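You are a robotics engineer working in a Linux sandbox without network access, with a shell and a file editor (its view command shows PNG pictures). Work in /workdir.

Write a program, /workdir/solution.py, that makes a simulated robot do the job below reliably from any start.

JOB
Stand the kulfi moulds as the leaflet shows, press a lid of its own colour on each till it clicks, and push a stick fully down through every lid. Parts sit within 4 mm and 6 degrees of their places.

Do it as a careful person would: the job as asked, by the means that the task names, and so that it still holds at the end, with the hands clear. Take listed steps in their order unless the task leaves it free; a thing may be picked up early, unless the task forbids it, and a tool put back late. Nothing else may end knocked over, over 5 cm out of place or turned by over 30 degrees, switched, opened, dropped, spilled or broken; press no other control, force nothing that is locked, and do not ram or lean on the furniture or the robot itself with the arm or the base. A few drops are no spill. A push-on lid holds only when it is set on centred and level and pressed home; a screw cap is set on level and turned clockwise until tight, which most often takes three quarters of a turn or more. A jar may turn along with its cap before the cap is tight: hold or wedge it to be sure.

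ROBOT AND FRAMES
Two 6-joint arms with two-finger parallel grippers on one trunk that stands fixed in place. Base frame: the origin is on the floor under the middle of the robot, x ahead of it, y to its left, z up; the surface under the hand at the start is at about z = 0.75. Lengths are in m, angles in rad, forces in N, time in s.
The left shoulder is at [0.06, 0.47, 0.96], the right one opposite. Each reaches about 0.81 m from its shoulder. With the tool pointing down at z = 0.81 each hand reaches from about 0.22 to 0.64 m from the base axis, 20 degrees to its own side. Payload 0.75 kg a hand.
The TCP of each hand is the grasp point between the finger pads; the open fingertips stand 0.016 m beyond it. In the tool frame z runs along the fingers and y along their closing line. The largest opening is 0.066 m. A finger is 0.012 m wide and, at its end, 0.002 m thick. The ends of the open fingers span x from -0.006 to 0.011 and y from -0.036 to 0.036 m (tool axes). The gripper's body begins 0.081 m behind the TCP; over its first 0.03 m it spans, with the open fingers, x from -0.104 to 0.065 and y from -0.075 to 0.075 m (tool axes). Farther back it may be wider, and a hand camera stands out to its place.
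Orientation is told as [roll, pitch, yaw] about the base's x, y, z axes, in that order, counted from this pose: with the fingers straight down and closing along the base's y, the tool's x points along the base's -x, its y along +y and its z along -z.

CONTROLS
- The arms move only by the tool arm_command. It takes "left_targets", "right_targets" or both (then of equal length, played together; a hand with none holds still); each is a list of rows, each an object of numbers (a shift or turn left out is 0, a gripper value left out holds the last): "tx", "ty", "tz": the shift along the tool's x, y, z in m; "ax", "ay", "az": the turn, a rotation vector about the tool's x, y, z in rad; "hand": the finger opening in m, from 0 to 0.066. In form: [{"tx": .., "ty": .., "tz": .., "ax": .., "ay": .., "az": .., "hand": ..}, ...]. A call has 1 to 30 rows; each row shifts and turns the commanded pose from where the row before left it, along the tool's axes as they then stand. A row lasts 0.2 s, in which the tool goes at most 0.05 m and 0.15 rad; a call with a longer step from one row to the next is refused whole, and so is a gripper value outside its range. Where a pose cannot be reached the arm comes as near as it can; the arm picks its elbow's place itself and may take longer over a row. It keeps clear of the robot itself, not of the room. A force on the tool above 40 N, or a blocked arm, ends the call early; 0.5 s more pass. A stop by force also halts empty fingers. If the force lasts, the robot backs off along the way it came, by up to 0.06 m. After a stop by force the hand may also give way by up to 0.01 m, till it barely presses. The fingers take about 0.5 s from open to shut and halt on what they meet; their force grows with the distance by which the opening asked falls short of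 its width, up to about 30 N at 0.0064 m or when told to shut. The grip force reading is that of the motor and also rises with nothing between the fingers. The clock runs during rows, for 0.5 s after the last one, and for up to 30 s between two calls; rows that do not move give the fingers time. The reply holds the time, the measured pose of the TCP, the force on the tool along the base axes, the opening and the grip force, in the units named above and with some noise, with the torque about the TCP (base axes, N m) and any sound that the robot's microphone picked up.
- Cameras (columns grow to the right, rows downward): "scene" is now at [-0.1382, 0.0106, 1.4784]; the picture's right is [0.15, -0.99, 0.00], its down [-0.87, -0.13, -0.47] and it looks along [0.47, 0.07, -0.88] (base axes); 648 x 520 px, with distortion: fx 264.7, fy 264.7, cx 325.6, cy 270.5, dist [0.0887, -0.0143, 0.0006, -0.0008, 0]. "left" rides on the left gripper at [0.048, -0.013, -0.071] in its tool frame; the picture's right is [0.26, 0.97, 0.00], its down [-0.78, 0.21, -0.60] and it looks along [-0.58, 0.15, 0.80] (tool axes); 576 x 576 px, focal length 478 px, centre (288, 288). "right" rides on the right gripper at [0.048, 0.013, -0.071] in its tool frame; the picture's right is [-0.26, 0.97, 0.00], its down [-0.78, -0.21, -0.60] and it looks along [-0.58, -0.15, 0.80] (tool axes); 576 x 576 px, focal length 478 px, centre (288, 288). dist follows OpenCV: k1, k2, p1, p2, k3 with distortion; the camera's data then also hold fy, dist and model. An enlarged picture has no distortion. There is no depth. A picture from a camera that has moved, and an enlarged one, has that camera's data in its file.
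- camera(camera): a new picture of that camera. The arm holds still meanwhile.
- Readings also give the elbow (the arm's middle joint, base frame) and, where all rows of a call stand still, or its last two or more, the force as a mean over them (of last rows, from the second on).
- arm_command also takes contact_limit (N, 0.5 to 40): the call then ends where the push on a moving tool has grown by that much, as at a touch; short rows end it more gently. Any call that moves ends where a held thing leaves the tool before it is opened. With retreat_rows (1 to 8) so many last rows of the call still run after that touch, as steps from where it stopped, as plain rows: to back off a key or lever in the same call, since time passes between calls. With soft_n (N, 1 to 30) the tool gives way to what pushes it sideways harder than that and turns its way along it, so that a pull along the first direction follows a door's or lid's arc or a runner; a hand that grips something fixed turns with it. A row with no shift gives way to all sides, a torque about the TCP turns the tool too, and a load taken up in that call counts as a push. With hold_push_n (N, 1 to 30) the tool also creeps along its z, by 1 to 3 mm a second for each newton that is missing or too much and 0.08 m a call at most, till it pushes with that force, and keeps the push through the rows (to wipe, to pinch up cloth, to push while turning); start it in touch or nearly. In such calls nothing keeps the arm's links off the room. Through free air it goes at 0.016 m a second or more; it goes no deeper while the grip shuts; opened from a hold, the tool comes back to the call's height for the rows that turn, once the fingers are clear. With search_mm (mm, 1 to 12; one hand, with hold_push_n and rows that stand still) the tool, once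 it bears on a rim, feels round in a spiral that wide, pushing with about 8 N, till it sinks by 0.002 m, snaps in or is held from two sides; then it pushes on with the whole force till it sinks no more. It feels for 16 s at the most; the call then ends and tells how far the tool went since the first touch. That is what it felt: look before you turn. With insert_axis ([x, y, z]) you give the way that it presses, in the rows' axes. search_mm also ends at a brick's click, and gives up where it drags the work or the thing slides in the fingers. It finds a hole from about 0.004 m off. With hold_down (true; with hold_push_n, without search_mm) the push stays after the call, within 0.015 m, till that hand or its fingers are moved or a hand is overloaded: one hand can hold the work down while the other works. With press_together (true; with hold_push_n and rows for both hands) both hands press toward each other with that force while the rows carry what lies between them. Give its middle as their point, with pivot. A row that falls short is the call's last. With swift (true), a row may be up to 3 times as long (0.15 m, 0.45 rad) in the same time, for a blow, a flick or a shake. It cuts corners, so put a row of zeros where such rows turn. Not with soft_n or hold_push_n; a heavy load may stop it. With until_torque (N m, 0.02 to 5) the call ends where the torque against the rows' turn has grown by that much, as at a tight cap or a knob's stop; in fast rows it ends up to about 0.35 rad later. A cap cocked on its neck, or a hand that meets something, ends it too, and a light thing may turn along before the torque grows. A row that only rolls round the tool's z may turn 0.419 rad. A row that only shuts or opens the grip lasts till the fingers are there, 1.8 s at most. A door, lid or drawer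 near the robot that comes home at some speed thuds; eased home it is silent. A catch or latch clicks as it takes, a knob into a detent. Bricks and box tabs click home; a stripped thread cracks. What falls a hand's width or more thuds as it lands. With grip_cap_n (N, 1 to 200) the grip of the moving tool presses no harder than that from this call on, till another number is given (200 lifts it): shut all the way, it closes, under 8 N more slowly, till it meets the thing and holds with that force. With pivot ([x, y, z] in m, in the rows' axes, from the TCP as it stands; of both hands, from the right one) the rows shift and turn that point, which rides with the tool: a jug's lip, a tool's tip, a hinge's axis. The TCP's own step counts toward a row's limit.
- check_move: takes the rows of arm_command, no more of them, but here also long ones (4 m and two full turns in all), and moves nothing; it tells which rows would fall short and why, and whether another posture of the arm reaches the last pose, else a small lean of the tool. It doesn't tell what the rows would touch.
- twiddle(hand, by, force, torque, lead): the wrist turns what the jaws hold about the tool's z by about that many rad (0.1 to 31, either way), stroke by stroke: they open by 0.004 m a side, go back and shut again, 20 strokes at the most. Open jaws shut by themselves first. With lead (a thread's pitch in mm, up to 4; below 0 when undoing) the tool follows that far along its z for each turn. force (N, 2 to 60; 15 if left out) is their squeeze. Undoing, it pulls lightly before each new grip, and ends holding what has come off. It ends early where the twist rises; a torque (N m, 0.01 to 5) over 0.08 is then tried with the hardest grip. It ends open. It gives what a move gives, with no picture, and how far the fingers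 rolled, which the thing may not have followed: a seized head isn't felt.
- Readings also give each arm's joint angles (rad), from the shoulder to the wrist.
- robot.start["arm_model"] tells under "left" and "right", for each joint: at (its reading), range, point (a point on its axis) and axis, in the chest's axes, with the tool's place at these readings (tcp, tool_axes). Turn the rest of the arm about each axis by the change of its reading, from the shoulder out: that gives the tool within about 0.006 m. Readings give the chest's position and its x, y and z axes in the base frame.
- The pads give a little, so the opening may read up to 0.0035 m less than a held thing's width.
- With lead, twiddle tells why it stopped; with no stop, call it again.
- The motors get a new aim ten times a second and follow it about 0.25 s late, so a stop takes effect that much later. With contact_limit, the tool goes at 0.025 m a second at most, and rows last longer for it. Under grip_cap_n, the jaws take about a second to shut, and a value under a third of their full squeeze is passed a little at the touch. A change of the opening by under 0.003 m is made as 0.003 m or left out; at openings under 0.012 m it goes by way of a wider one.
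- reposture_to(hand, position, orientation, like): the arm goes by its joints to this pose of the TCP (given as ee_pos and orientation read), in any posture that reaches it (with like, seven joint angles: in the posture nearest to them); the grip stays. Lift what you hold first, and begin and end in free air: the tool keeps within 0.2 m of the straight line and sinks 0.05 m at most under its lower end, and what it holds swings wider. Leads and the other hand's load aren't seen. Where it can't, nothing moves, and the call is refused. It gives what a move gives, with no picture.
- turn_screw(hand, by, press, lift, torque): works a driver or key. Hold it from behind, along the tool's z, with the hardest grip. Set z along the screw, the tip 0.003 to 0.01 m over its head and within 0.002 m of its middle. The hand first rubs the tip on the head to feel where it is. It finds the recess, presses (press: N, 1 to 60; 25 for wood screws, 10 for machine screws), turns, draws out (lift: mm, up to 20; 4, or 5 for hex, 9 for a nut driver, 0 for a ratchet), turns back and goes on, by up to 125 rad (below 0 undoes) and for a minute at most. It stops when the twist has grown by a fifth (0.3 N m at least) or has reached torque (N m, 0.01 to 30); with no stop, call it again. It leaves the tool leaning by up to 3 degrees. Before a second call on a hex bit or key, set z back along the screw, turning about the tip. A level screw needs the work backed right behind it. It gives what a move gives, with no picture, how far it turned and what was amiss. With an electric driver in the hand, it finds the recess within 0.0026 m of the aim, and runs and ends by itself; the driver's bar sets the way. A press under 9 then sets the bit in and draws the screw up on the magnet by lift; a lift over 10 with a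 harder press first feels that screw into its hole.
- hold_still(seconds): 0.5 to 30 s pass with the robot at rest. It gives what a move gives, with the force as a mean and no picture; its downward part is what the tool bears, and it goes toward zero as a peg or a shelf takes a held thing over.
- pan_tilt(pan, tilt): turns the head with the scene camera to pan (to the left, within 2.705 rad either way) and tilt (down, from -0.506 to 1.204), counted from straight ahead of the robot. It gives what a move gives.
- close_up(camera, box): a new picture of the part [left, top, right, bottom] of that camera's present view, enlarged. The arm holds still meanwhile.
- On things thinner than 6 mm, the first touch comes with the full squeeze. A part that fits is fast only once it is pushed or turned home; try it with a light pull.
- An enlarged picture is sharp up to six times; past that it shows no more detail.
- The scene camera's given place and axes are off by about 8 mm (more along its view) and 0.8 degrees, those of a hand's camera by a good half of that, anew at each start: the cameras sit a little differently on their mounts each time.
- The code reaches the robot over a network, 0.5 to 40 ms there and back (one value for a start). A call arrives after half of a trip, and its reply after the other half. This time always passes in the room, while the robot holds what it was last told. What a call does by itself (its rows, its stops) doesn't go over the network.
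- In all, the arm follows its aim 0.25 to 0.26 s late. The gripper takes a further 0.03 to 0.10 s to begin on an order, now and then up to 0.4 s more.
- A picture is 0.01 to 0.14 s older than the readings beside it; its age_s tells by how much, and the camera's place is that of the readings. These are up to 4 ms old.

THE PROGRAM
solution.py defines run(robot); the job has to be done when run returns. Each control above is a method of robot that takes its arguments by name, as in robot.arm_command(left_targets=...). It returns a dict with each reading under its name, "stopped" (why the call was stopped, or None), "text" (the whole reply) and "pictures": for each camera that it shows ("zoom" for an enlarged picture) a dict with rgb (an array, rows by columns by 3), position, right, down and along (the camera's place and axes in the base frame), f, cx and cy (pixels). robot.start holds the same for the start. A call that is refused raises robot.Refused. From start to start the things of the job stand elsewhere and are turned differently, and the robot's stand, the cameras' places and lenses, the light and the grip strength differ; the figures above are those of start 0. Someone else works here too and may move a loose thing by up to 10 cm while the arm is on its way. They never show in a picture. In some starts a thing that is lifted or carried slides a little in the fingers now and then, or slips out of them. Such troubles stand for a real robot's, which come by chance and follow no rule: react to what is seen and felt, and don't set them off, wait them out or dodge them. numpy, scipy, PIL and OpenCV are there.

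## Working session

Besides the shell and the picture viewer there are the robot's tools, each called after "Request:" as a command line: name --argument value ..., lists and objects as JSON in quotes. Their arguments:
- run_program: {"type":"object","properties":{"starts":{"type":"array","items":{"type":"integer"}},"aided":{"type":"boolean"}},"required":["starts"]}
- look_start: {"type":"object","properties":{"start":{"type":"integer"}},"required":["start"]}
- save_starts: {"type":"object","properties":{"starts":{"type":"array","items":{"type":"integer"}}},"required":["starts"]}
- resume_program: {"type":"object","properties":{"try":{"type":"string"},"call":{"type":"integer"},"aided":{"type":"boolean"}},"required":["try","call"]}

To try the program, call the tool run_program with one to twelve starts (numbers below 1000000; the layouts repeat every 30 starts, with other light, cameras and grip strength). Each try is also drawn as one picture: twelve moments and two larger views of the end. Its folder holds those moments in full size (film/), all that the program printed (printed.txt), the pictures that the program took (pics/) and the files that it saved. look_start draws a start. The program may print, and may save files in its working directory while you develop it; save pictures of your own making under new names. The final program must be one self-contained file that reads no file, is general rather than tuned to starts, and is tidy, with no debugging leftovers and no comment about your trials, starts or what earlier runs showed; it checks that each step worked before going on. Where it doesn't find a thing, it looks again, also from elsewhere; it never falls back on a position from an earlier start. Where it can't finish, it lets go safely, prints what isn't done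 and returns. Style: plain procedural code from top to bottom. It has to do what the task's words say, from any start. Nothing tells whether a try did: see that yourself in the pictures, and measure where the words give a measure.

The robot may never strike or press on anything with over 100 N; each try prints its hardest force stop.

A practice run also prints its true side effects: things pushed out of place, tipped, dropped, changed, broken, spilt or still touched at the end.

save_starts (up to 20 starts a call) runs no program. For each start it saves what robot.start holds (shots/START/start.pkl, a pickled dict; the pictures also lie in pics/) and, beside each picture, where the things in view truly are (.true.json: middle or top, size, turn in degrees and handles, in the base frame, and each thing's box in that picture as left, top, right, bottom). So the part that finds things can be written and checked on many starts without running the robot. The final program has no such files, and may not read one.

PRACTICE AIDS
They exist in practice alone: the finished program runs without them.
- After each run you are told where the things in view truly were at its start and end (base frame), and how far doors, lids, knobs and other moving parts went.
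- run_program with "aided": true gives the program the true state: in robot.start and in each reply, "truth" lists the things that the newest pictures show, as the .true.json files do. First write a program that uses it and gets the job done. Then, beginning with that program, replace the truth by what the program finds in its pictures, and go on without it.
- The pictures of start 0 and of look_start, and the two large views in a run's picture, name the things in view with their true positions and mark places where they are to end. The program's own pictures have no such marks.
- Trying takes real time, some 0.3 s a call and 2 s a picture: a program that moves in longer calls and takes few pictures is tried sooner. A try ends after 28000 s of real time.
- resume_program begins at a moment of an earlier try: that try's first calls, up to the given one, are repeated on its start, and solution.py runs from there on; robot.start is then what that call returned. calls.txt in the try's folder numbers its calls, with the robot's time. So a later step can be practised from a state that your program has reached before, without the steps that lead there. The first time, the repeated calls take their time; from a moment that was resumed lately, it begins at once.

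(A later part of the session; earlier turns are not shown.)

Request:
run_program --starts '[150,151,152,153,154,155,156]'

```text
start 150: the program ran to its end; ended at 827 s after 616 calls; force stops 0; side effects: none; picture: runs/026_start150/film.png
truly, at the start (base frame, m): green kulfi mould middle [0.475, 0.35, 0.809], turned -90.0 degrees; bamboo stick middle [0.33, -0.085, 0.832], turned -90.0 degrees; green kulfi mould middle [0.395, 0.275, 0.809], turned -90.0 degrees; bamboo stick middle [0.33, -0.125, 0.832], turned -90.0 degrees; yellow kulfi mould middle [0.395, 0.425, 0.809], turned -90.0 degrees; bamboo stick middle [0.33, -0.165, 0.832], turned -90.0 degrees; yellow kulfi mould middle [0.475, 0.275, 0.809], turned -90.0 degrees; bamboo stick middle [0.33, -0.205, 0.832], turned -90.0 degrees; pink kulfi mould middle [0.475, 0.425, 0.809], turned -90.0 degrees; bamboo stick middle [0.33, -0.245, 0.832], turned -90.0 degrees; pink kulfi mould middle [0.395, 0.35, 0.809], turned -90.0 degrees; bamboo stick middle [0.33, -0.285, 0.832], turned -90.0 degrees; green kulfi lid middle [0.495, -0.19, 0.769], turned 0.0 degrees; green kulfi lid middle [0.495, -0.272, 0.769], turned 0.0 degrees; yellow kulfi lid middle [0.573, -0.272, 0.769], turned 0.0 degrees; yellow kulfi lid middle [0.417, -0.272, 0.769], turned -90.0 degrees
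truly, at the end (base frame, m): green kulfi mould middle [0.422, 0.076, 0.812], turned -90.0 degrees; bamboo stick middle [0.5, 0.075, 0.849], turned -66.0 degrees; green kulfi mould middle [0.5, 0.075, 0.812], turned -72.0 degrees; bamboo stick middle [0.422, 0.076, 0.849], turned -69.0 degrees; yellow kulfi mould middle [0.422, -0.003, 0.812], turned -102.0 degrees; bamboo stick middle [0.502, -0.002, 0.849], turned -55.0 degrees; yellow kulfi mould middle [0.501, -0.002, 0.812], turned -99.0 degrees; bamboo stick middle [0.422, -0.08, 0.849], turned -80.0 degrees; pink kulfi mould middle [0.501, -0.08, 0.812], turned -161.0 degrees; bamboo stick middle [0.502, -0.08, 0.849], turned -118.0 degrees; pink kulfi mould middle [0.423, -0.08, 0.812], turned -90.0 degrees; bamboo stick middle [0.423, -0.003, 0.849], turned -79.0 degrees; green kulfi lid middle [0.5, 0.075, 0.86], turned -42.0 degrees; green kulfi lid middle [0.422, 0.076, 0.861], turned 75.0 degrees; yellow kulfi lid middle [0.501, -0.002, 0.86], turned -7.0 degrees; yellow kulfi lid middle [0.422, -0.003, 0.86], turned -172.0 degrees
All six moulds stand in the rack with their lids and sticks.

start 151: the program ran to its end; ended at 856 s after 619 calls; force stops 0; side effects: none; picture: runs/026_start151/film.png
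truly, at the start (base frame, m): green kulfi mould middle [0.475, 0.15, 0.809], turned -90.0 degrees; bamboo stick middle [0.33, -0.285, 0.832], turned -90.0 degrees; green kulfi mould middle [0.395, 0.075, 0.809], turned -90.0 degrees; bamboo stick middle [0.33, -0.325, 0.832], turned -90.0 degrees; yellow kulfi mould middle [0.395, 0.225, 0.809], turned -90.0 degrees; bamboo stick middle [0.33, -0.365, 0.832], turned -90.0 degrees; yellow kulfi mould middle [0.475, 0.075, 0.809], turned -90.0 degrees; bamboo stick middle [0.33, -0.405, 0.832], turned -90.0 degrees; pink kulfi mould middle [0.475, 0.225, 0.809], turned -90.0 degrees; bamboo stick middle [0.33, -0.445, 0.832], turned -90.0 degrees; pink kulfi mould middle [0.395, 0.15, 0.809], turned -90.0 degrees; bamboo stick middle [0.33, -0.485, 0.832], turned -90.0 degrees; green kulfi lid middle [0.495, -0.39, 0.769], turned 0.0 degrees; green kulfi lid middle [0.495, -0.472, 0.769], turned 0.0 degrees; yellow kulfi lid middle [0.573, -0.472, 0.769], turned 0.0 degrees; yellow kulfi lid middle [0.417, -0.472, 0.769], turned -90.0 degrees
truly, at the end (base frame, m): green kulfi mould middle [0.424, -0.125, 0.812], turned -66.0 degrees; bamboo stick middle [0.423, -0.281, 0.849], turned -85.0 degrees; green kulfi mould middle [0.502, -0.125, 0.812], turned -110.0 degrees; bamboo stick middle [0.502, -0.281, 0.849], turned -164.0 degrees; yellow kulfi mould middle [0.424, -0.203, 0.812], turned -117.0 degrees; bamboo stick middle [0.424, -0.204, 0.849], turned -119.0 degrees; yellow kulfi mould middle [0.502, -0.202, 0.812], turned -83.0 degrees; bamboo stick middle [0.503, -0.202, 0.849], turned -129.0 degrees; pink kulfi mould middle [0.424, -0.28, 0.812], turned -113.0 degrees; bamboo stick middle [0.425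, -0.125, 0.849], turned -112.0 degrees; pink kulfi mould middle [0.502, -0.281, 0.812], turned -83.0 degrees; bamboo stick middle [0.502, -0.126, 0.849], turned -74.0 degrees; green kulfi lid middle [0.424, -0.125, 0.86], turned 4.0 degrees; green kulfi lid middle [0.502, -0.124, 0.861], turned 18.0 degrees; yellow kulfi lid middle [0.502, -0.202, 0.86], turned 9.0 degrees; yellow kulfi lid middle [0.424, -0.203, 0.86], turned -51.0 degrees
All six moulds stand in the rack with their lids and sticks.

start 152: the program ran to its end; ended at 889 s after 641 calls; force stops 0; side effects: none; picture: runs/026_start152/film.png
truly, at the start (base frame, m): green kulfi mould middle [0.525, 0.15, 0.809], turned -90.0 degrees; bamboo stick middle [0.38, -0.285, 0.832], turned -90.0 degrees; green kulfi mould middle [0.445, 0.075, 0.809], turned -90.0 degrees; bamboo stick middle [0.38, -0.325, 0.832], turned -90.0 degrees; yellow kulfi mould middle [0.445, 0.225, 0.809], turned -90.0 degrees; bamboo stick middle [0.38, -0.365, 0.832], turned -90.0 degrees; yellow kulfi mould middle [0.525, 0.075, 0.809], turned -90.0 degrees; bamboo stick middle [0.38, -0.405, 0.832], turned -90.0 degrees; pink kulfi mould middle [0.525, 0.225, 0.809], turned -90.0 degrees; bamboo stick middle [0.38, -0.445, 0.832], turned -90.0 degrees; pink kulfi mould middle [0.445, 0.15, 0.809], turned -90.0 degrees; bamboo stick middle [0.38, -0.485, 0.832], turned -90.0 degrees; green kulfi lid middle [0.545, -0.39, 0.769], turned 0.0 degrees; green kulfi lid middle [0.545, -0.472, 0.769], turned 0.0 degrees; yellow kulfi lid middle [0.623, -0.472, 0.769], turned 0.0 degrees; yellow kulfi lid middle [0.467, -0.472, 0.769], turned -90.0 degrees
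truly, at the end (base frame, m): green kulfi mould middle [0.473, -0.124, 0.812], turned -39.0 degrees; bamboo stick middle [0.474, -0.281, 0.849], turned -90.0 degrees; green kulfi mould middle [0.552, -0.125, 0.812], turned -102.0 degrees; bamboo stick middle [0.552, -0.28, 0.849], turned -139.0 degrees; yellow kulfi mould middle [0.474, -0.203, 0.812], turned -108.0 degrees; bamboo stick middle [0.475, -0.203, 0.849], turned -102.0 degrees; yellow kulfi mould middle [0.552, -0.203, 0.812], turned -85.0 degrees; bamboo stick middle [0.552, -0.203, 0.849], turned -130.0 degrees; pink kulfi mould middle [0.474, -0.28, 0.812], turned -128.0 degrees; bamboo stick middle [0.474, -0.124, 0.849], turned -96.0 degrees; pink kulfi mould middle [0.552, -0.281, 0.812], turned -92.0 degrees; bamboo stick middle [0.552, -0.125, 0.849], turned -95.0 degrees; green kulfi lid middle [0.473, -0.124, 0.86], turned 0.0 degrees; green kulfi lid middle [0.552, -0.125, 0.86], turned 4.0 degrees; yellow kulfi lid middle [0.552, -0.203, 0.86], turned 5.0 degrees; yellow kulfi lid middle [0.474, -0.203, 0.86], turned -57.0 degrees
All six moulds stand in the rack with their lids and sticks.

start 153: the program ran to its end; ended at 935 s after 668 calls; force stops 0; side effects: none; picture: runs/026_start153/film.png
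truly, at the start (base frame, m): green kulfi mould middle [0.525, 0.25, 0.809], turned -90.0 degrees; bamboo stick middle [0.38, -0.185, 0.832], turned -90.0 degrees; green kulfi mould middle [0.445, 0.175, 0.809], turned -90.0 degrees; bamboo stick middle [0.38, -0.225, 0.832], turned -90.0 degrees; yellow kulfi mould middle [0.445, 0.325, 0.809], turned -90.0 degrees; bamboo stick middle [0.38, -0.265, 0.832], turned -90.0 degrees; yellow kulfi mould middle [0.525, 0.175, 0.809], turned -90.0 degrees; bamboo stick middle [0.38, -0.305, 0.832], turned -90.0 degrees; pink kulfi mould middle [0.525, 0.325, 0.809], turned -90.0 degrees; bamboo stick middle [0.38, -0.345, 0.832], turned -90.0 degrees; pink kulfi mould middle [0.445, 0.25, 0.809], turned -90.0 degrees; bamboo stick middle [0.38, -0.385, 0.832], turned -90.0 degrees; green kulfi lid middle [0.545, -0.29, 0.769], turned 0.0 degrees; green kulfi lid middle [0.545, -0.372, 0.769], turned 0.0 degrees; yellow kulfi lid middle [0.623, -0.372, 0.769], turned 0.0 degrees; yellow kulfi lid middle [0.467, -0.372, 0.769], turned -90.0 degrees
truly, at the end (base frame, m): green kulfi mould middle [0.472, -0.025, 0.812], turned -39.0 degrees; bamboo stick middle [0.473, -0.179, 0.849], turned -80.0 degrees; green kulfi mould middle [0.55, -0.024, 0.812], turned -174.0 degrees; bamboo stick middle [0.551, -0.179, 0.849], turned -128.0 degrees; yellow kulfi mould middle [0.472, -0.103, 0.812], turned -93.0 degrees; bamboo stick middle [0.472, -0.102, 0.849], turned -115.0 degrees; yellow kulfi mould middle [0.55, -0.102, 0.812], turned -90.0 degrees; bamboo stick middle [0.549, -0.101, 0.849], turned -124.0 degrees; pink kulfi mould middle [0.551, -0.18, 0.812], turned -125.0 degrees; bamboo stick middle [0.472, -0.024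, 0.849], turned -114.0 degrees; pink kulfi mould middle [0.474, -0.18, 0.812], turned -105.0 degrees; bamboo stick middle [0.55, -0.023, 0.849], turned -93.0 degrees; green kulfi lid middle [0.472, -0.025, 0.86], turned 9.0 degrees; green kulfi lid middle [0.55, -0.024, 0.86], turned -2.0 degrees; yellow kulfi lid middle [0.55, -0.102, 0.86], turned -3.0 degrees; yellow kulfi lid middle [0.472, -0.103, 0.86], turned -48.0 degrees
All six moulds stand in the rack with their lids and sticks.

start 154: the program ran to its end; ended at 977 s after 677 calls; force stops 0; side effects: none; picture: runs/026_start154/film.png
truly, at the start (base frame, m): green kulfi mould middle [0.575, 0.3, 0.809], turned -90.0 degrees; bamboo stick middle [0.43, -0.135, 0.832], turned -90.0 degrees; green kulfi mould middle [0.495, 0.225, 0.809], turned -90.0 degrees; bamboo stick middle [0.43, -0.175, 0.832], turned -90.0 degrees; yellow kulfi mould middle [0.495, 0.375, 0.809], turned -90.0 degrees; bamboo stick middle [0.43, -0.215, 0.832], turned -90.0 degrees; yellow kulfi mould middle [0.575, 0.225, 0.809], turned -90.0 degrees; bamboo stick middle [0.43, -0.255, 0.832], turned -90.0 degrees; pink kulfi mould middle [0.575, 0.375, 0.809], turned -90.0 degrees; bamboo stick middle [0.43, -0.295, 0.832], turned -90.0 degrees; pink kulfi mould middle [0.495, 0.3, 0.809], turned -90.0 degrees; bamboo stick middle [0.43, -0.335, 0.832], turned -90.0 degrees; green kulfi lid middle [0.595, -0.24, 0.769], turned 0.0 degrees; green kulfi lid middle [0.595, -0.322, 0.769], turned 0.0 degrees; yellow kulfi lid middle [0.673, -0.322, 0.769], turned 0.0 degrees; yellow kulfi lid middle [0.517, -0.322, 0.769], turned -90.0 degrees
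truly, at the end (base frame, m): green kulfi mould middle [0.523, 0.025, 0.812], turned -25.0 degrees; bamboo stick middle [0.601, 0.023, 0.849], turned -57.0 degrees; green kulfi mould middle [0.601, 0.024, 0.812], turned -162.0 degrees; bamboo stick middle [0.523, -0.131, 0.849], turned -99.0 degrees; yellow kulfi mould middle [0.524, -0.054, 0.812], turned -94.0 degrees; bamboo stick middle [0.602, -0.131, 0.849], turned -126.0 degrees; yellow kulfi mould middle [0.602, -0.053, 0.812], turned -129.0 degrees; bamboo stick middle [0.523, -0.055, 0.849], turned -119.0 degrees; pink kulfi mould middle [0.602, -0.13, 0.812], turned -164.0 degrees; bamboo stick middle [0.602, -0.053, 0.849], turned -128.0 degrees; pink kulfi mould middle [0.524, -0.131, 0.812], turned -136.0 degrees; bamboo stick middle [0.522, 0.025, 0.849], turned -112.0 degrees; green kulfi lid middle [0.523, 0.025, 0.86], turned 7.0 degrees; green kulfi lid middle [0.601, 0.024, 0.86], turned -30.0 degrees; yellow kulfi lid middle [0.602, -0.053, 0.86], turned -6.0 degrees; yellow kulfi lid middle [0.524, -0.054, 0.861], turned 174.0 degrees
All six moulds stand in the rack with their lids and sticks.

start 155: the program ran to its end; ended at 1007 s after 712 calls; force stops 0; side effects: none; picture: runs/026_start155/film.png
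truly, at the start (base frame, m): green kulfi mould middle [0.575, 0.15, 0.809], turned -90.0 degrees; bamboo stick middle [0.43, -0.285, 0.832], turned -90.0 degrees; green kulfi mould middle [0.495, 0.075, 0.809], turned -90.0 degrees; bamboo stick middle [0.43, -0.325, 0.832], turned -90.0 degrees; yellow kulfi mould middle [0.495, 0.225, 0.809], turned -90.0 degrees; bamboo stick middle [0.43, -0.365, 0.832], turned -90.0 degrees; yellow kulfi mould middle [0.575, 0.075, 0.809], turned -90.0 degrees; bamboo stick middle [0.43, -0.405, 0.832], turned -90.0 degrees; pink kulfi mould middle [0.575, 0.225, 0.809], turned -90.0 degrees; bamboo stick middle [0.43, -0.445, 0.832], turned -90.0 degrees; pink kulfi mould middle [0.495, 0.15, 0.809], turned -90.0 degrees; bamboo stick middle [0.43, -0.485, 0.832], turned -90.0 degrees; green kulfi lid middle [0.595, -0.39, 0.769], turned 0.0 degrees; green kulfi lid middle [0.595, -0.472, 0.769], turned 0.0 degrees; yellow kulfi lid middle [0.673, -0.472, 0.769], turned 0.0 degrees; yellow kulfi lid middle [0.517, -0.472, 0.769], turned -90.0 degrees
truly, at the end (base frame, m): green kulfi mould middle [0.524, -0.124, 0.812], turned -53.0 degrees; bamboo stick middle [0.524, -0.281, 0.849], turned -91.0 degrees; green kulfi mould middle [0.602, -0.124, 0.812], turned -122.0 degrees; bamboo stick middle [0.601, -0.28, 0.849], turned -122.0 degrees; yellow kulfi mould middle [0.524, -0.202, 0.812], turned -96.0 degrees; bamboo stick middle [0.524, -0.202, 0.849], turned -86.0 degrees; yellow kulfi mould middle [0.602, -0.203, 0.812], turned -131.0 degrees; bamboo stick middle [0.601, -0.203, 0.849], turned -143.0 degrees; pink kulfi mould middle [0.602, -0.28, 0.812], turned -106.0 degrees; bamboo stick middle [0.523,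 -0.124, 0.849], turned -133.0 degrees; pink kulfi mould middle [0.524, -0.28, 0.812], turned -105.0 degrees; bamboo stick middle [0.602, -0.124, 0.849], turned -103.0 degrees; green kulfi lid middle [0.524, -0.124, 0.86], turned -3.0 degrees; green kulfi lid middle [0.602, -0.124, 0.86], turned 3.0 degrees; yellow kulfi lid middle [0.602, -0.203, 0.86], turned 4.0 degrees; yellow kulfi lid middle [0.524, -0.202, 0.86], turned -55.0 degrees
All six moulds stand in the rack with their lids and sticks.

start 156: the program ran to its end; ended at 893 s after 640 calls; force stops 0; side effects: none; picture: runs/026_start156/film.png
truly, at the start (base frame, m): green kulfi mould middle [0.525, 0.35, 0.809], turned -90.0 degrees; bamboo stick middle [0.38, -0.085, 0.832], turned -90.0 degrees; green kulfi mould middle [0.445, 0.275, 0.809], turned -90.0 degrees; bamboo stick middle [0.38, -0.125, 0.832], turned -90.0 degrees; yellow kulfi mould middle [0.445, 0.425, 0.809], turned -90.0 degrees; bamboo stick middle [0.38, -0.165, 0.832], turned -90.0 degrees; yellow kulfi mould middle [0.525, 0.275, 0.809], turned -90.0 degrees; bamboo stick middle [0.38, -0.205, 0.832], turned -90.0 degrees; pink kulfi mould middle [0.525, 0.425, 0.809], turned -90.0 degrees; bamboo stick middle [0.38, -0.245, 0.832], turned -90.0 degrees; pink kulfi mould middle [0.445, 0.35, 0.809], turned -90.0 degrees; bamboo stick middle [0.38, -0.285, 0.832], turned -90.0 degrees; green kulfi lid middle [0.545, -0.19, 0.769], turned 0.0 degrees; green kulfi lid middle [0.545, -0.272, 0.769], turned 0.0 degrees; yellow kulfi lid middle [0.623, -0.272, 0.769], turned 0.0 degrees; yellow kulfi lid middle [0.467, -0.272, 0.769], turned -90.0 degrees
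truly, at the end (base frame, m): green kulfi mould middle [0.474, 0.076, 0.812], turned -89.0 degrees; bamboo stick middle [0.552, 0.077, 0.849], turned -49.0 degrees; green kulfi mould middle [0.552, 0.076, 0.812], turned -57.0 degrees; bamboo stick middle [0.475, 0.077, 0.849], turned -66.0 degrees; yellow kulfi mould middle [0.474, -0.002, 0.812], turned -102.0 degrees; bamboo stick middle [0.552, -0.002, 0.849], turned -63.0 degrees; yellow kulfi mould middle [0.552, -0.002, 0.812], turned 174.0 degrees; bamboo stick middle [0.473, -0.082, 0.849], turned -70.0 degrees; pink kulfi mould middle [0.552, -0.081, 0.812], turned -150.0 degrees; bamboo stick middle [0.552, -0.081, 0.849], turned -129.0 degrees; pink kulfi mould middle [0.474, -0.081, 0.812], turned -97.0 degrees; bamboo stick middle [0.475, -0.002, 0.849], turned -114.0 degrees; green kulfi lid middle [0.474, 0.076, 0.86], turned -38.0 degrees; green kulfi lid middle [0.552, 0.076, 0.86], turned -18.0 degrees; yellow kulfi lid middle [0.552, -0.002, 0.86], turned -11.0 degrees; yellow kulfi lid middle [0.474, -0.002, 0.86], turned -179.0 degrees
All six moulds stand in the rack with their lids and sticks.
```

View /workdir/runs/026_start150/film.png

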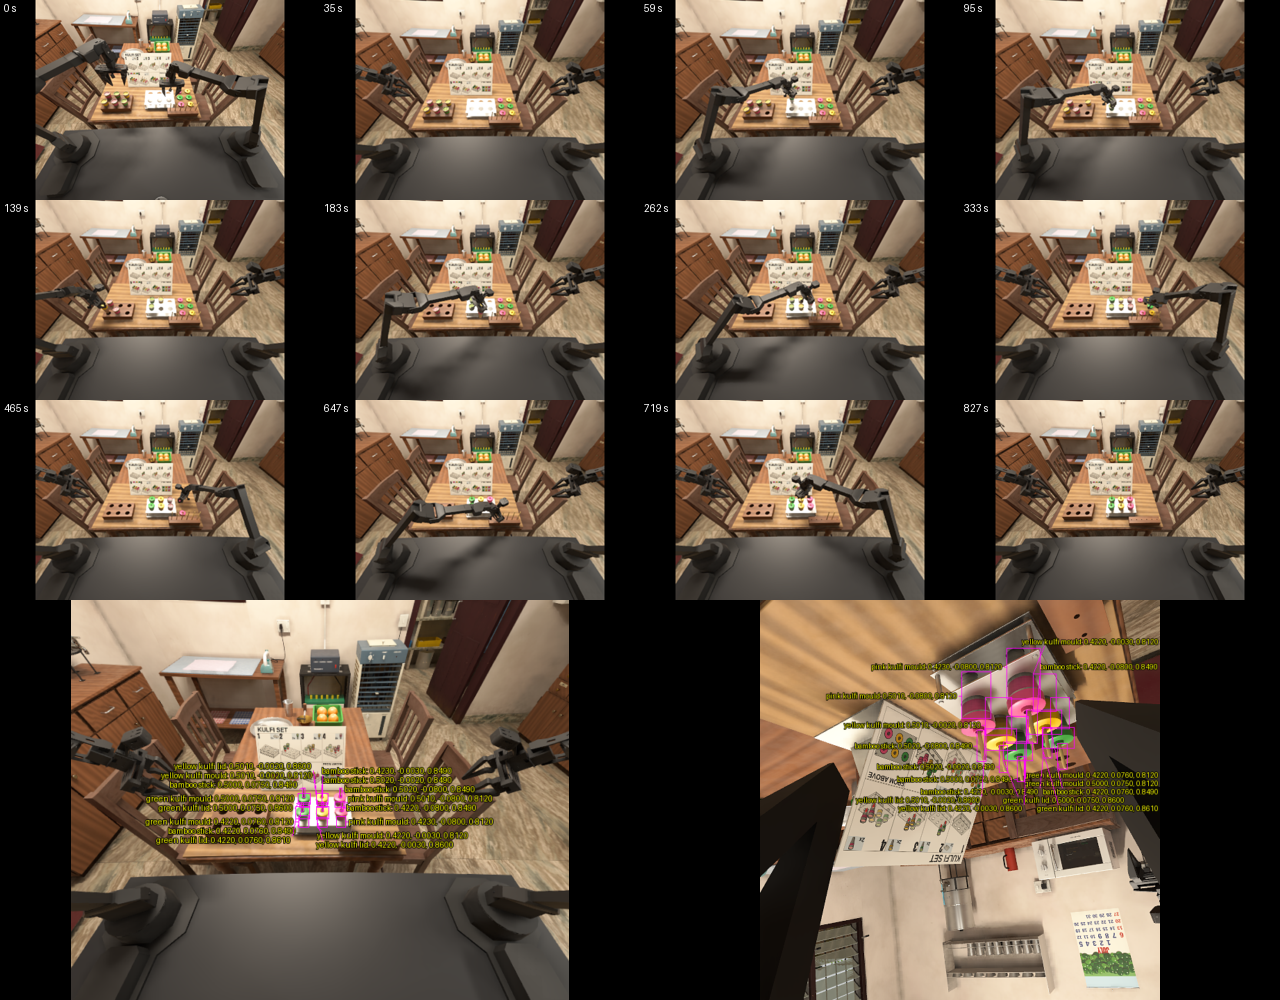

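```bash
cd /workdir && ls runs/026_start150 runs/026_start150/film && for s in 150 151 152 153 154 155 156; do echo $s; grep -ci click runs/026_start$s/calls.txt; grep -ci thud runs/026_start$s/calls.txt; cat runs/026_start$s/printed.txt; done; head -20 runs/026_start150/calls.txt
```

```text
runs/026_start150:
calls.txt
film
film.png
pics
printed.txt
solution.py

runs/026_start150/film:
00_0s.png
01_35s.png
02_59s.png
03_95s.png
04_139s.png
05_183s.png
06_262s.png
07_333s.png
08_465s.png
09_647s.png
10_719s.png
11_827s.png
150
0
0
All six moulds stand in the rack with their lids and sticks.
151
0
0
All six moulds stand in the rack with their lids and sticks.
152
0
0
All six moulds stand in the rack with their lids and sticks.
153
0
0
All six moulds stand in the rack with their lids and sticks.
154
0
0
All six moulds stand in the rack with their lids and sticks.
155
0
0
All six moulds stand in the rack with their lids and sticks.
156
0
0
All six moulds stand in the rack with their lids and sticks.
1 6.2 s arm_command
2 12.8 s arm_command
3 13.8 s pan_tilt
4 13.8 s camera
5 13.8 s close_up
6 17.9 s close_up
7 18.2 s close_up
8 18.3 s close_up
9 24.0 s close_up
10 29.4 s close_up
11 33.9 s close_up
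12 35.1 s close_up
13 35.5 s close_up
14 39.5 s arm_command
15 39.5 s camera
16 39.7 s camera
17 43.1 s arm_command
18 43.1 s camera
19 45.4 s arm_command
20 45.4 s camera
```

```bash
cd /workdir && tail -12 runs/026_start150/calls.txt; ls runs/026_start150/pics | tail -14; cat dev/lib.py | head -40
```

```text
605 811.4 s arm_command
606 812.9 s arm_command
607 814.0 s arm_command
608 815.3 s arm_command
609 816.6 s arm_command
610 817.7 s arm_command
611 819.0 s arm_command
612 820.6 s arm_command
613 820.6 s camera
614 826.3 s arm_command
615 827.4 s arm_command
616 827.4 s close_up
642_zoom.json
642_zoom.png
643_right.json
643_right.png
649_zoom.json
649_zoom.png
650_zoom.json
650_zoom.png
651_right.json
651_right.png
664_right.json
664_right.png
667_zoom.json
667_zoom.png
import glob,pickle,json,sys,time
exec(''.join(open(f).read() for f in sorted(glob.glob('/workdir/src/[a-y]_*.py'))))
def note(*a): pass
def show(*a): pass
np.set_printoptions(precision=4,suppress=True,linewidth=200)
OFF={0:(0,0),1:(0,-.2),2:(.05,-.2),3:(.05,-.1),4:(.1,-.05),5:(.1,-.2),6:(.05,0),7:(.05,0),8:(.15,-.1),9:(.15,-.15),10:(.15,-.05),22:(.15,-.05),28:(.15,-.05),29:(.15,-.05),11:(.05,-.15),25:(.05,-.15),12:(.05,-.1),23:(.05,-.1),24:(.05,-.1),13:(0,-.05),21:(0,-.05),14:(.1,0),19:(.1,0),15:(0,-.15),26:(0,-.15),16:(0,-.2),17:(.1,-.1),18:(.1,-.1),20:(0,-.1),27:(.1,-.05)}
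def true_world(s):
    o=np.r_[OFF[s%30],0]; W=[]
    for x,cs in ((.395,'green pink yellow'),(.475,'yellow green pink')):
        for y,c in zip((.275,.35,.425),cs.split()): W.append({'kind':'mould','colour':c,'pose':frame(o+[x,y,.759])})
    for y,cs in ((-.19,'pink green pink'),(-.272,'yellow green yellow')):
        for x,c in zip((.417,.495,.573),cs.split()): W.append({'kind':'lid','colour':c,'pose':frame(o+[x,y,.759])})
    for k in range(6): W.append({'kind':'stick','pose':frame(o+[.33,-.085-.04*k,.765])})
    for k,p in (('mould block',(.435,.35)),('stick block',(.33,-.185)),('leaflet',(.725,.094))): W.append({'kind':k,'pose':frame(o+[*p,.759])})
    W.append({'kind':'rack','pose':frame(o+[.4625,-.0025,.759])})
    return W
def loadpic(f):
    c=json.load(open(f+'.json')); c['rgb']=cv2.imread(f+'.png')[:,:,::-1].copy(); return c
def draw(v,*E,sc=1,flip=False):
    im=cv2.resize(np.clip(v['image'][:,:,::-1],0,255).astype(np.uint8),None,fx=sc,fy=sc,interpolation=cv2.INTER_CUBIC if sc>=1 else cv2.INTER_AREA)
    if 'mask' in v:
        cs,_=cv2.findContours(cv2.resize(v['mask'],None,fx=sc,fy=sc,interpolation=0),cv2.RETR_LIST,cv2.CHAIN_APPROX_SIMPLE); cv2.drawContours(im,cs,-1,(255,0,255),1)
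    for e in E:
        if len(e)==0: continue
        o,s,a=find_edges(v,e,2)
        for u,oo,ss in zip(project(v,e[:,:3]),o,s):
            cv2.circle(im,tuple(np.round(((u+.5)*sc-.5)*16).astype(int).tolist()),18,(255,60,0) if ss>0 and abs(oo)<1 else (0,0,255),-1,cv2.LINE_AA,4)
    return im[::-1,::-1] if flip else im
def mont(ims,cols,out='/workdir/pics/m1.png'):
    h=max(i.shape[0] for i in ims); w=max(i.shape[1] for i in ims); rows=(len(ims)+cols-1)//cols
    M=np.zeros((rows*h,cols*w,3),np.uint8)
    for k,i in enumerate(ims): M[k//cols*h:k//cols*h+i.shape[0],k%cols*w:k%cols*w+i.shape[1]]=i
    cv2.imwrite(out,M)
def fixed_of(W,o):
    F=[[*p['pose'][:2,3],0,0,0,.056 if p['kind']=='mould' else .038,.80] for p in W if p['kind'] in('mould','stick')]
    return F+[[.658+.05+o[0],.095+o[1],0,.05,.215,0,1.06]]
```

```bash
cd /workdir && cat > dev/ends.py <<'E'
import sys,glob,cv2,numpy as np
ims=[]
for d in sys.argv[1:]:
    f=sorted(glob.glob(d+'/pics/*_zoom.png'))[-1]
    im=cv2.resize(cv2.imread(f),(420,420)); cv2.putText(im,d.split('start')[-1],(5,25),0,.8,(255,255,255),2); ims.append(im)
while len(ims)%4: ims.append(np.zeros_like(ims[0]))
cv2.imwrite('/workdir/pics/ends.png',np.vstack([np.hstack(ims[i:i+4]) for i in range(0,len(ims),4)]))
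E
python3 dev/ends.py runs/026_start15?; grep -n "click" solution.py
```

```text
1:"""Stand six kulfi moulds in the rack as the leaflet shows, click a lid on each, and push a stick through every lid.
430:    arm["clicks"] += any(word in text for text in reply.get("text", "").splitlines() if text.startswith("heard")
431:                         for word in ("snap", "click"))
437:           "lens": lens_of(robot.start["pictures"][side]), "holds": None, "parked": False, "clicks": 0,
1430:    """From pose, push straight down with each force in turn till something clicks or gives. Returns how far it sank."""
1431:    q, clicks, force = solve(arm, pose), arm["clicks"], 0
1435:        if not went or arm["clicks"] > clicks or sunk > 0.012:
1475:    clicks = arm["clicks"]
1488:        if arm["clicks"] == clicks:
1490:        if arm["clicks"] > clicks:
1494:    if arm["clicks"] == clicks:
```

View /workdir/pics/ends.png

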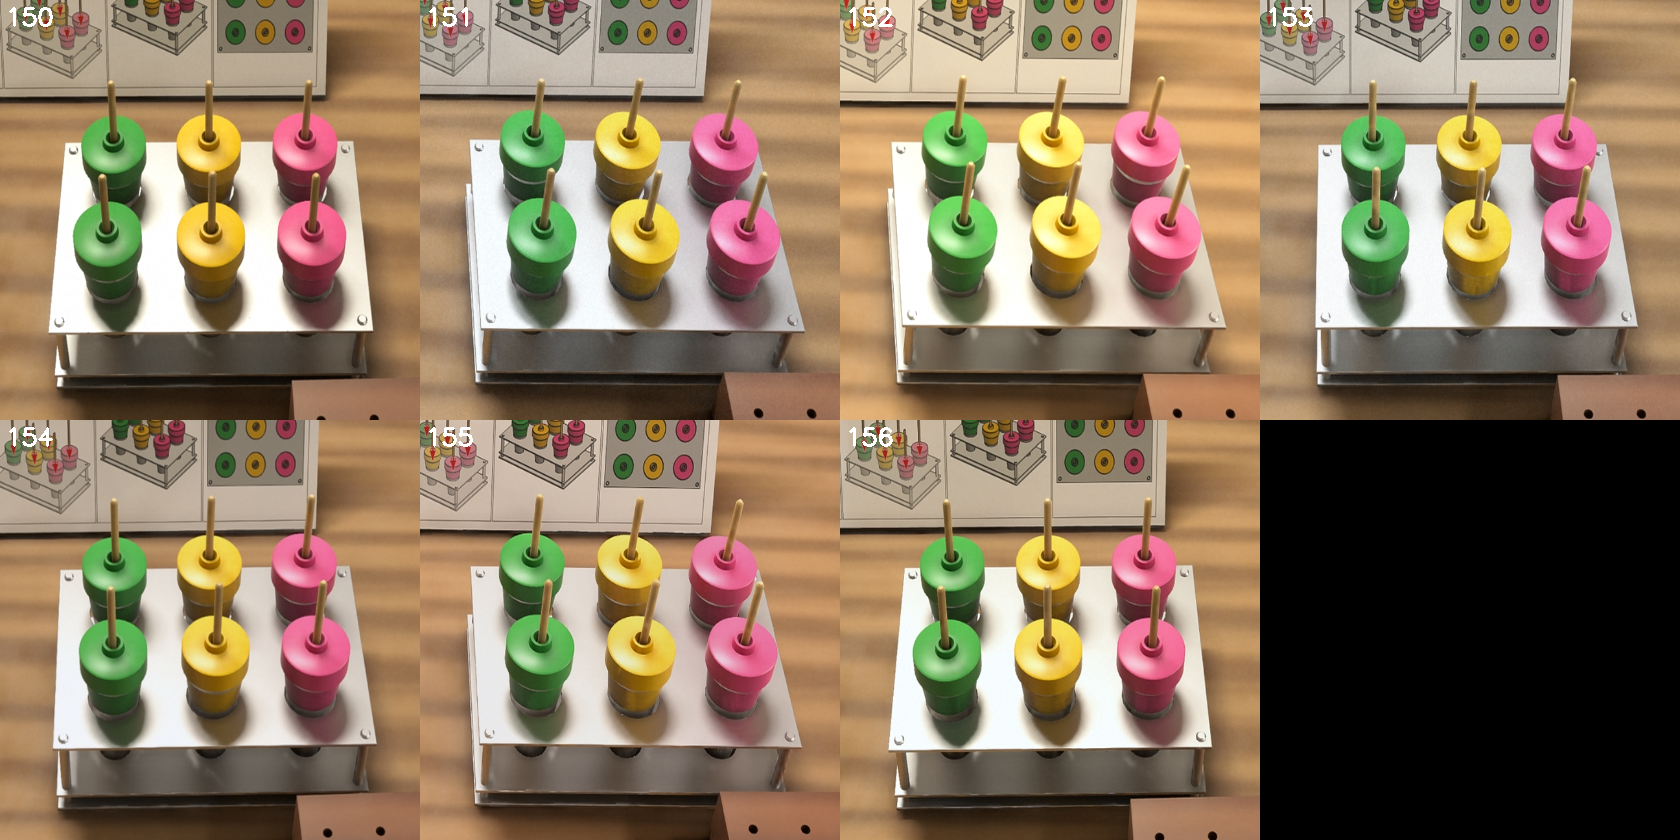

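Request:
run_program --starts '[157,158,159,160,161,162,163]'

```text
start 157: the program ran to its end; ended at 933 s after 665 calls; force stops 0; side effects: none; picture: runs/027_start157/film.png
truly, at the start (base frame, m): green kulfi mould middle [0.525, 0.35, 0.809], turned -90.0 degrees; bamboo stick middle [0.38, -0.085, 0.832], turned -90.0 degrees; green kulfi mould middle [0.445, 0.275, 0.809], turned -90.0 degrees; bamboo stick middle [0.38, -0.125, 0.832], turned -90.0 degrees; yellow kulfi mould middle [0.445, 0.425, 0.809], turned -90.0 degrees; bamboo stick middle [0.38, -0.165, 0.832], turned -90.0 degrees; yellow kulfi mould middle [0.525, 0.275, 0.809], turned -90.0 degrees; bamboo stick middle [0.38, -0.205, 0.832], turned -90.0 degrees; pink kulfi mould middle [0.525, 0.425, 0.809], turned -90.0 degrees; bamboo stick middle [0.38, -0.245, 0.832], turned -90.0 degrees; pink kulfi mould middle [0.445, 0.35, 0.809], turned -90.0 degrees; bamboo stick middle [0.38, -0.285, 0.832], turned -90.0 degrees; green kulfi lid middle [0.545, -0.19, 0.769], turned 0.0 degrees; green kulfi lid middle [0.545, -0.272, 0.769], turned 0.0 degrees; yellow kulfi lid middle [0.623, -0.272, 0.769], turned 0.0 degrees; yellow kulfi lid middle [0.467, -0.272, 0.769], turned -90.0 degrees
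truly, at the end (base frame, m): green kulfi mould middle [0.473, 0.076, 0.812], turned -89.0 degrees; bamboo stick middle [0.551, 0.076, 0.849], turned -64.0 degrees; green kulfi mould middle [0.551, 0.076, 0.812], turned -58.0 degrees; bamboo stick middle [0.473, 0.077, 0.849], turned -70.0 degrees; yellow kulfi mould middle [0.473, -0.003, 0.812], turned -116.0 degrees; bamboo stick middle [0.551, -0.003, 0.849], turned -66.0 degrees; yellow kulfi mould middle [0.551, -0.003, 0.812], turned -97.0 degrees; bamboo stick middle [0.474, -0.08, 0.849], turned -71.0 degrees; pink kulfi mould middle [0.552, -0.08, 0.812], turned -156.0 degrees; bamboo stick middle [0.553, -0.081, 0.849], turned -123.0 degrees; pink kulfi mould middle [0.474, -0.08, 0.812], turned 174.0 degrees; bamboo stick middle [0.472, -0.004, 0.849], turned -115.0 degrees; green kulfi lid middle [0.473, 0.076, 0.86], turned -38.0 degrees; green kulfi lid middle [0.551, 0.076, 0.86], turned -41.0 degrees; yellow kulfi lid middle [0.551, -0.003, 0.86], turned -22.0 degrees; yellow kulfi lid middle [0.473, -0.003, 0.86], turned -173.0 degrees
All six moulds stand in the rack with their lids and sticks.

start 158: the program ran to its end; ended at 1221 s after 808 calls; force stops 0; side effects: none; picture: runs/027_start158/film.png
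truly, at the start (base frame, m): green kulfi mould middle [0.625, 0.25, 0.809], turned -90.0 degrees; bamboo stick middle [0.48, -0.185, 0.832], turned -90.0 degrees; green kulfi mould middle [0.545, 0.175, 0.809], turned -90.0 degrees; bamboo stick middle [0.48, -0.225, 0.832], turned -90.0 degrees; yellow kulfi mould middle [0.545, 0.325, 0.809], turned -90.0 degrees; bamboo stick middle [0.48, -0.265, 0.832], turned -90.0 degrees; yellow kulfi mould middle [0.625, 0.175, 0.809], turned -90.0 degrees; bamboo stick middle [0.48, -0.305, 0.832], turned -90.0 degrees; pink kulfi mould middle [0.625, 0.325, 0.809], turned -90.0 degrees; bamboo stick middle [0.48, -0.345, 0.832], turned -90.0 degrees; pink kulfi mould middle [0.545, 0.25, 0.809], turned -90.0 degrees; bamboo stick middle [0.48, -0.385, 0.832], turned -90.0 degrees; green kulfi lid middle [0.645, -0.29, 0.769], turned 0.0 degrees; green kulfi lid middle [0.645, -0.372, 0.769], turned 0.0 degrees; yellow kulfi lid middle [0.723, -0.372, 0.769], turned 0.0 degrees; yellow kulfi lid middle [0.567, -0.372, 0.769], turned -90.0 degrees
truly, at the end (base frame, m): green kulfi mould middle [0.573, -0.026, 0.812], turned -55.0 degrees; bamboo stick middle [0.484, -0.184, 0.832], turned -89.0 degrees; green kulfi mould middle [0.652, -0.025, 0.812], turned -88.0 degrees; bamboo stick middle [0.653, -0.181, 0.849], turned -127.0 degrees; yellow kulfi mould middle [0.574, -0.104, 0.812], turned -106.0 degrees; bamboo stick middle [0.573, -0.104, 0.849], turned -122.0 degrees; yellow kulfi mould middle [0.652, -0.103, 0.812], turned -135.0 degrees; bamboo stick middle [0.652, -0.104, 0.849], turned -136.0 degrees; pink kulfi mould middle [0.575, -0.181, 0.812], turned -144.0 degrees; bamboo stick middle [0.572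, -0.026, 0.849], turned -115.0 degrees; pink kulfi mould middle [0.652, -0.181, 0.812], turned -139.0 degrees; bamboo stick middle [0.652, -0.026, 0.849], turned -124.0 degrees; green kulfi lid middle [0.573, -0.026, 0.86], turned 9.0 degrees; green kulfi lid middle [0.652, -0.025, 0.86], turned -48.0 degrees; yellow kulfi lid middle [0.652, -0.103, 0.86], turned 0.0 degrees; yellow kulfi lid middle [0.574, -0.104, 0.86], turned 174.0 degrees
Not done: lid (near right), stick (near right)

start 159: the program ran to its end; ended at 1098 s after 761 calls; force stops 0; side effects: none; picture: runs/027_start159/film.png
truly, at the start (base frame, m): green kulfi mould middle [0.625, 0.2, 0.809], turned -90.0 degrees; bamboo stick middle [0.48, -0.235, 0.832], turned -90.0 degrees; green kulfi mould middle [0.545, 0.125, 0.809], turned -90.0 degrees; bamboo stick middle [0.48, -0.275, 0.832], turned -90.0 degrees; yellow kulfi mould middle [0.545, 0.275, 0.809], turned -90.0 degrees; bamboo stick middle [0.48, -0.315, 0.832], turned -90.0 degrees; yellow kulfi mould middle [0.625, 0.125, 0.809], turned -90.0 degrees; bamboo stick middle [0.48, -0.355, 0.832], turned -90.0 degrees; pink kulfi mould middle [0.625, 0.275, 0.809], turned -90.0 degrees; bamboo stick middle [0.48, -0.395, 0.832], turned -90.0 degrees; pink kulfi mould middle [0.545, 0.2, 0.809], turned -90.0 degrees; bamboo stick middle [0.48, -0.435, 0.832], turned -90.0 degrees; green kulfi lid middle [0.645, -0.34, 0.769], turned 0.0 degrees; green kulfi lid middle [0.645, -0.422, 0.769], turned 0.0 degrees; yellow kulfi lid middle [0.723, -0.422, 0.769], turned 0.0 degrees; yellow kulfi lid middle [0.567, -0.422, 0.769], turned -90.0 degrees
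truly, at the end (base frame, m): green kulfi mould middle [0.573, -0.076, 0.812], turned -152.0 degrees; bamboo stick middle [0.651, -0.075, 0.849], turned -31.0 degrees; green kulfi mould middle [0.651, -0.074, 0.812], turned -69.0 degrees; bamboo stick middle [0.573, -0.233, 0.849], turned -96.0 degrees; yellow kulfi mould middle [0.574, -0.154, 0.812], turned -81.0 degrees; bamboo stick middle [0.651, -0.232, 0.849], turned -136.0 degrees; yellow kulfi mould middle [0.652, -0.154, 0.812], turned -110.0 degrees; bamboo stick middle [0.575, -0.155, 0.849], turned -104.0 degrees; pink kulfi mould middle [0.651, -0.231, 0.812], turned -126.0 degrees; bamboo stick middle [0.652, -0.154, 0.849], turned -127.0 degrees; pink kulfi mould middle [0.574, -0.232, 0.812], turned -140.0 degrees; bamboo stick middle [0.572, -0.076, 0.849], turned -117.0 degrees; green kulfi lid middle [0.651, -0.074, 0.86], turned -55.0 degrees; green kulfi lid middle [0.573, -0.076, 0.86], turned 63.0 degrees; yellow kulfi lid middle [0.652, -0.154, 0.86], turned 19.0 degrees; yellow kulfi lid middle [0.574, -0.154, 0.861], turned -34.0 degrees
All six moulds stand in the rack with their lids and sticks.

start 160: the program ran to its end; ended at 1170 s after 745 calls; force stops 0; side effects: none; picture: runs/027_start160/film.png
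truly, at the start (base frame, m): green kulfi mould middle [0.625, 0.3, 0.809], turned -90.0 degrees; bamboo stick middle [0.48, -0.135, 0.832], turned -90.0 degrees; green kulfi mould middle [0.545, 0.225, 0.809], turned -90.0 degrees; bamboo stick middle [0.48, -0.175, 0.832], turned -90.0 degrees; yellow kulfi mould middle [0.545, 0.375, 0.809], turned -90.0 degrees; bamboo stick middle [0.48, -0.215, 0.832], turned -90.0 degrees; yellow kulfi mould middle [0.625, 0.225, 0.809], turned -90.0 degrees; bamboo stick middle [0.48, -0.255, 0.832], turned -90.0 degrees; pink kulfi mould middle [0.625, 0.375, 0.809], turned -90.0 degrees; bamboo stick middle [0.48, -0.295, 0.832], turned -90.0 degrees; pink kulfi mould middle [0.545, 0.3, 0.809], turned -90.0 degrees; bamboo stick middle [0.48, -0.335, 0.832], turned -90.0 degrees; green kulfi lid middle [0.645, -0.24, 0.769], turned 0.0 degrees; green kulfi lid middle [0.645, -0.322, 0.769], turned 0.0 degrees; yellow kulfi lid middle [0.723, -0.322, 0.769], turned 0.0 degrees; yellow kulfi lid middle [0.567, -0.322, 0.769], turned -90.0 degrees
truly, at the end (base frame, m): green kulfi mould middle [0.572, 0.024, 0.812], turned -39.0 degrees; bamboo stick middle [0.652, 0.026, 0.849], turned -61.0 degrees; green kulfi mould middle [0.651, 0.026, 0.812], turned -166.0 degrees; bamboo stick middle [0.572, 0.023, 0.849], turned -21.0 degrees; yellow kulfi mould middle [0.574, -0.054, 0.812], turned -111.0 degrees; bamboo stick middle [0.65, -0.054, 0.849], turned -33.0 degrees; yellow kulfi mould middle [0.651, -0.053, 0.812], turned -116.0 degrees; bamboo stick middle [0.572, -0.131, 0.849], turned -47.0 degrees; pink kulfi mould middle [0.651, -0.132, 0.812], turned -145.0 degrees; bamboo stick middle [0.651, -0.133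, 0.849], turned -128.0 degrees; pink kulfi mould middle [0.573, -0.131, 0.812], turned -149.0 degrees; bamboo stick middle [0.574, -0.055, 0.849], turned -121.0 degrees; green kulfi lid middle [0.572, 0.024, 0.86], turned -25.0 degrees; green kulfi lid middle [0.651, 0.026, 0.86], turned -34.0 degrees; yellow kulfi lid middle [0.651, -0.053, 0.86], turned 0.0 degrees; yellow kulfi lid middle [0.574, -0.054, 0.86], turned -173.0 degrees
All six moulds stand in the rack with their lids and sticks.

start 161: the program ran to its end; ended at 942 s after 669 calls; force stops 0; side effects: none; picture: runs/027_start161/film.png
truly, at the start (base frame, m): green kulfi mould middle [0.525, 0.2, 0.809], turned -90.0 degrees; bamboo stick middle [0.38, -0.235, 0.832], turned -90.0 degrees; green kulfi mould middle [0.445, 0.125, 0.809], turned -90.0 degrees; bamboo stick middle [0.38, -0.275, 0.832], turned -90.0 degrees; yellow kulfi mould middle [0.445, 0.275, 0.809], turned -90.0 degrees; bamboo stick middle [0.38, -0.315, 0.832], turned -90.0 degrees; yellow kulfi mould middle [0.525, 0.125, 0.809], turned -90.0 degrees; bamboo stick middle [0.38, -0.355, 0.832], turned -90.0 degrees; pink kulfi mould middle [0.525, 0.275, 0.809], turned -90.0 degrees; bamboo stick middle [0.38, -0.395, 0.832], turned -90.0 degrees; pink kulfi mould middle [0.445, 0.2, 0.809], turned -90.0 degrees; bamboo stick middle [0.38, -0.435, 0.832], turned -90.0 degrees; green kulfi lid middle [0.545, -0.34, 0.769], turned 0.0 degrees; green kulfi lid middle [0.545, -0.422, 0.769], turned 0.0 degrees; yellow kulfi lid middle [0.623, -0.422, 0.769], turned 0.0 degrees; yellow kulfi lid middle [0.467, -0.422, 0.769], turned -90.0 degrees
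truly, at the end (base frame, m): green kulfi mould middle [0.472, -0.075, 0.812], turned -39.0 degrees; bamboo stick middle [0.472, -0.231, 0.849], turned -83.0 degrees; green kulfi mould middle [0.552, -0.074, 0.812], turned -79.0 degrees; bamboo stick middle [0.552, -0.23, 0.849], turned -132.0 degrees; yellow kulfi mould middle [0.474, -0.152, 0.812], turned -90.0 degrees; bamboo stick middle [0.474, -0.152, 0.849], turned -120.0 degrees; yellow kulfi mould middle [0.551, -0.152, 0.812], turned -120.0 degrees; bamboo stick middle [0.551, -0.152, 0.849], turned -146.0 degrees; pink kulfi mould middle [0.551, -0.231, 0.812], turned -108.0 degrees; bamboo stick middle [0.473, -0.075, 0.849], turned -113.0 degrees; pink kulfi mould middle [0.473, -0.231, 0.812], turned -104.0 degrees; bamboo stick middle [0.552, -0.074, 0.849], turned -111.0 degrees; green kulfi lid middle [0.472, -0.075, 0.86], turned -3.0 degrees; green kulfi lid middle [0.552, -0.074, 0.86], turned 1.0 degrees; yellow kulfi lid middle [0.551, -0.152, 0.86], turned -5.0 degrees; yellow kulfi lid middle [0.474, -0.152, 0.86], turned -47.0 degrees
All six moulds stand in the rack with their lids and sticks.

start 162: the program ran to its end; ended at 943 s after 680 calls; force stops 0; side effects: none; picture: runs/027_start162/film.png
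truly, at the start (base frame, m): green kulfi mould middle [0.525, 0.25, 0.809], turned -90.0 degrees; bamboo stick middle [0.38, -0.185, 0.832], turned -90.0 degrees; green kulfi mould middle [0.445, 0.175, 0.809], turned -90.0 degrees; bamboo stick middle [0.38, -0.225, 0.832], turned -90.0 degrees; yellow kulfi mould middle [0.445, 0.325, 0.809], turned -90.0 degrees; bamboo stick middle [0.38, -0.265, 0.832], turned -90.0 degrees; yellow kulfi mould middle [0.525, 0.175, 0.809], turned -90.0 degrees; bamboo stick middle [0.38, -0.305, 0.832], turned -90.0 degrees; pink kulfi mould middle [0.525, 0.325, 0.809], turned -90.0 degrees; bamboo stick middle [0.38, -0.345, 0.832], turned -90.0 degrees; pink kulfi mould middle [0.445, 0.25, 0.809], turned -90.0 degrees; bamboo stick middle [0.38, -0.385, 0.832], turned -90.0 degrees; green kulfi lid middle [0.545, -0.29, 0.769], turned 0.0 degrees; green kulfi lid middle [0.545, -0.372, 0.769], turned 0.0 degrees; yellow kulfi lid middle [0.623, -0.372, 0.769], turned 0.0 degrees; yellow kulfi lid middle [0.467, -0.372, 0.769], turned -90.0 degrees
truly, at the end (base frame, m): green kulfi mould middle [0.472, -0.026, 0.812], turned -40.0 degrees; bamboo stick middle [0.473, -0.181, 0.849], turned -93.0 degrees; green kulfi mould middle [0.551, -0.026, 0.812], turned -174.0 degrees; bamboo stick middle [0.552, -0.181, 0.849], turned -129.0 degrees; yellow kulfi mould middle [0.472, -0.103, 0.812], turned -92.0 degrees; bamboo stick middle [0.472, -0.102, 0.849], turned -119.0 degrees; yellow kulfi mould middle [0.55, -0.104, 0.812], turned -118.0 degrees; bamboo stick middle [0.55, -0.103, 0.849], turned -125.0 degrees; pink kulfi mould middle [0.552, -0.18, 0.812], turned -125.0 degrees; bamboo stick middle [0.471,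 -0.026, 0.849], turned -111.0 degrees; pink kulfi mould middle [0.474, -0.18, 0.812], turned -105.0 degrees; bamboo stick middle [0.551, -0.025, 0.849], turned -115.0 degrees; green kulfi lid middle [0.472, -0.026, 0.86], turned 10.0 degrees; green kulfi lid middle [0.551, -0.026, 0.86], turned -4.0 degrees; yellow kulfi lid middle [0.55, -0.104, 0.86], turned -3.0 degrees; yellow kulfi lid middle [0.472, -0.103, 0.86], turned -78.0 degrees
All six moulds stand in the rack with their lids and sticks.

start 163: the program ran to its end; ended at 869 s after 635 calls; force stops 0; side effects: none; picture: runs/027_start163/film.png
truly, at the start (base frame, m): green kulfi mould middle [0.475, 0.3, 0.809], turned -90.0 degrees; bamboo stick middle [0.33, -0.135, 0.832], turned -90.0 degrees; green kulfi mould middle [0.395, 0.225, 0.809], turned -90.0 degrees; bamboo stick middle [0.33, -0.175, 0.832], turned -90.0 degrees; yellow kulfi mould middle [0.395, 0.375, 0.809], turned -90.0 degrees; bamboo stick middle [0.33, -0.215, 0.832], turned -90.0 degrees; yellow kulfi mould middle [0.475, 0.225, 0.809], turned -90.0 degrees; bamboo stick middle [0.33, -0.255, 0.832], turned -90.0 degrees; pink kulfi mould middle [0.475, 0.375, 0.809], turned -90.0 degrees; bamboo stick middle [0.33, -0.295, 0.832], turned -90.0 degrees; pink kulfi mould middle [0.395, 0.3, 0.809], turned -90.0 degrees; bamboo stick middle [0.33, -0.335, 0.832], turned -90.0 degrees; green kulfi lid middle [0.495, -0.24, 0.769], turned 0.0 degrees; green kulfi lid middle [0.495, -0.322, 0.769], turned 0.0 degrees; yellow kulfi lid middle [0.573, -0.322, 0.769], turned 0.0 degrees; yellow kulfi lid middle [0.417, -0.322, 0.769], turned -90.0 degrees
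truly, at the end (base frame, m): green kulfi mould middle [0.422, 0.025, 0.812], turned -89.0 degrees; bamboo stick middle [0.502, 0.023, 0.849], turned -69.0 degrees; green kulfi mould middle [0.502, 0.024, 0.812], turned -69.0 degrees; bamboo stick middle [0.421, -0.13, 0.849], turned -93.0 degrees; yellow kulfi mould middle [0.422, -0.052, 0.812], turned -89.0 degrees; bamboo stick middle [0.502, -0.13, 0.849], turned -121.0 degrees; yellow kulfi mould middle [0.5, -0.052, 0.812], turned -80.0 degrees; bamboo stick middle [0.422, -0.053, 0.849], turned -114.0 degrees; pink kulfi mould middle [0.502, -0.13, 0.812], turned -124.0 degrees; bamboo stick middle [0.501, -0.053, 0.849], turned -118.0 degrees; pink kulfi mould middle [0.422, -0.131, 0.812], turned -91.0 degrees; bamboo stick middle [0.421, 0.026, 0.849], turned -96.0 degrees; green kulfi lid middle [0.502, 0.024, 0.86], turned -41.0 degrees; green kulfi lid middle [0.422, 0.025, 0.86], turned 79.0 degrees; yellow kulfi lid middle [0.5, -0.052, 0.86], turned 10.0 degrees; yellow kulfi lid middle [0.422, -0.052, 0.86], turned -72.0 degrees
All six moulds stand in the rack with their lids and sticks.
```

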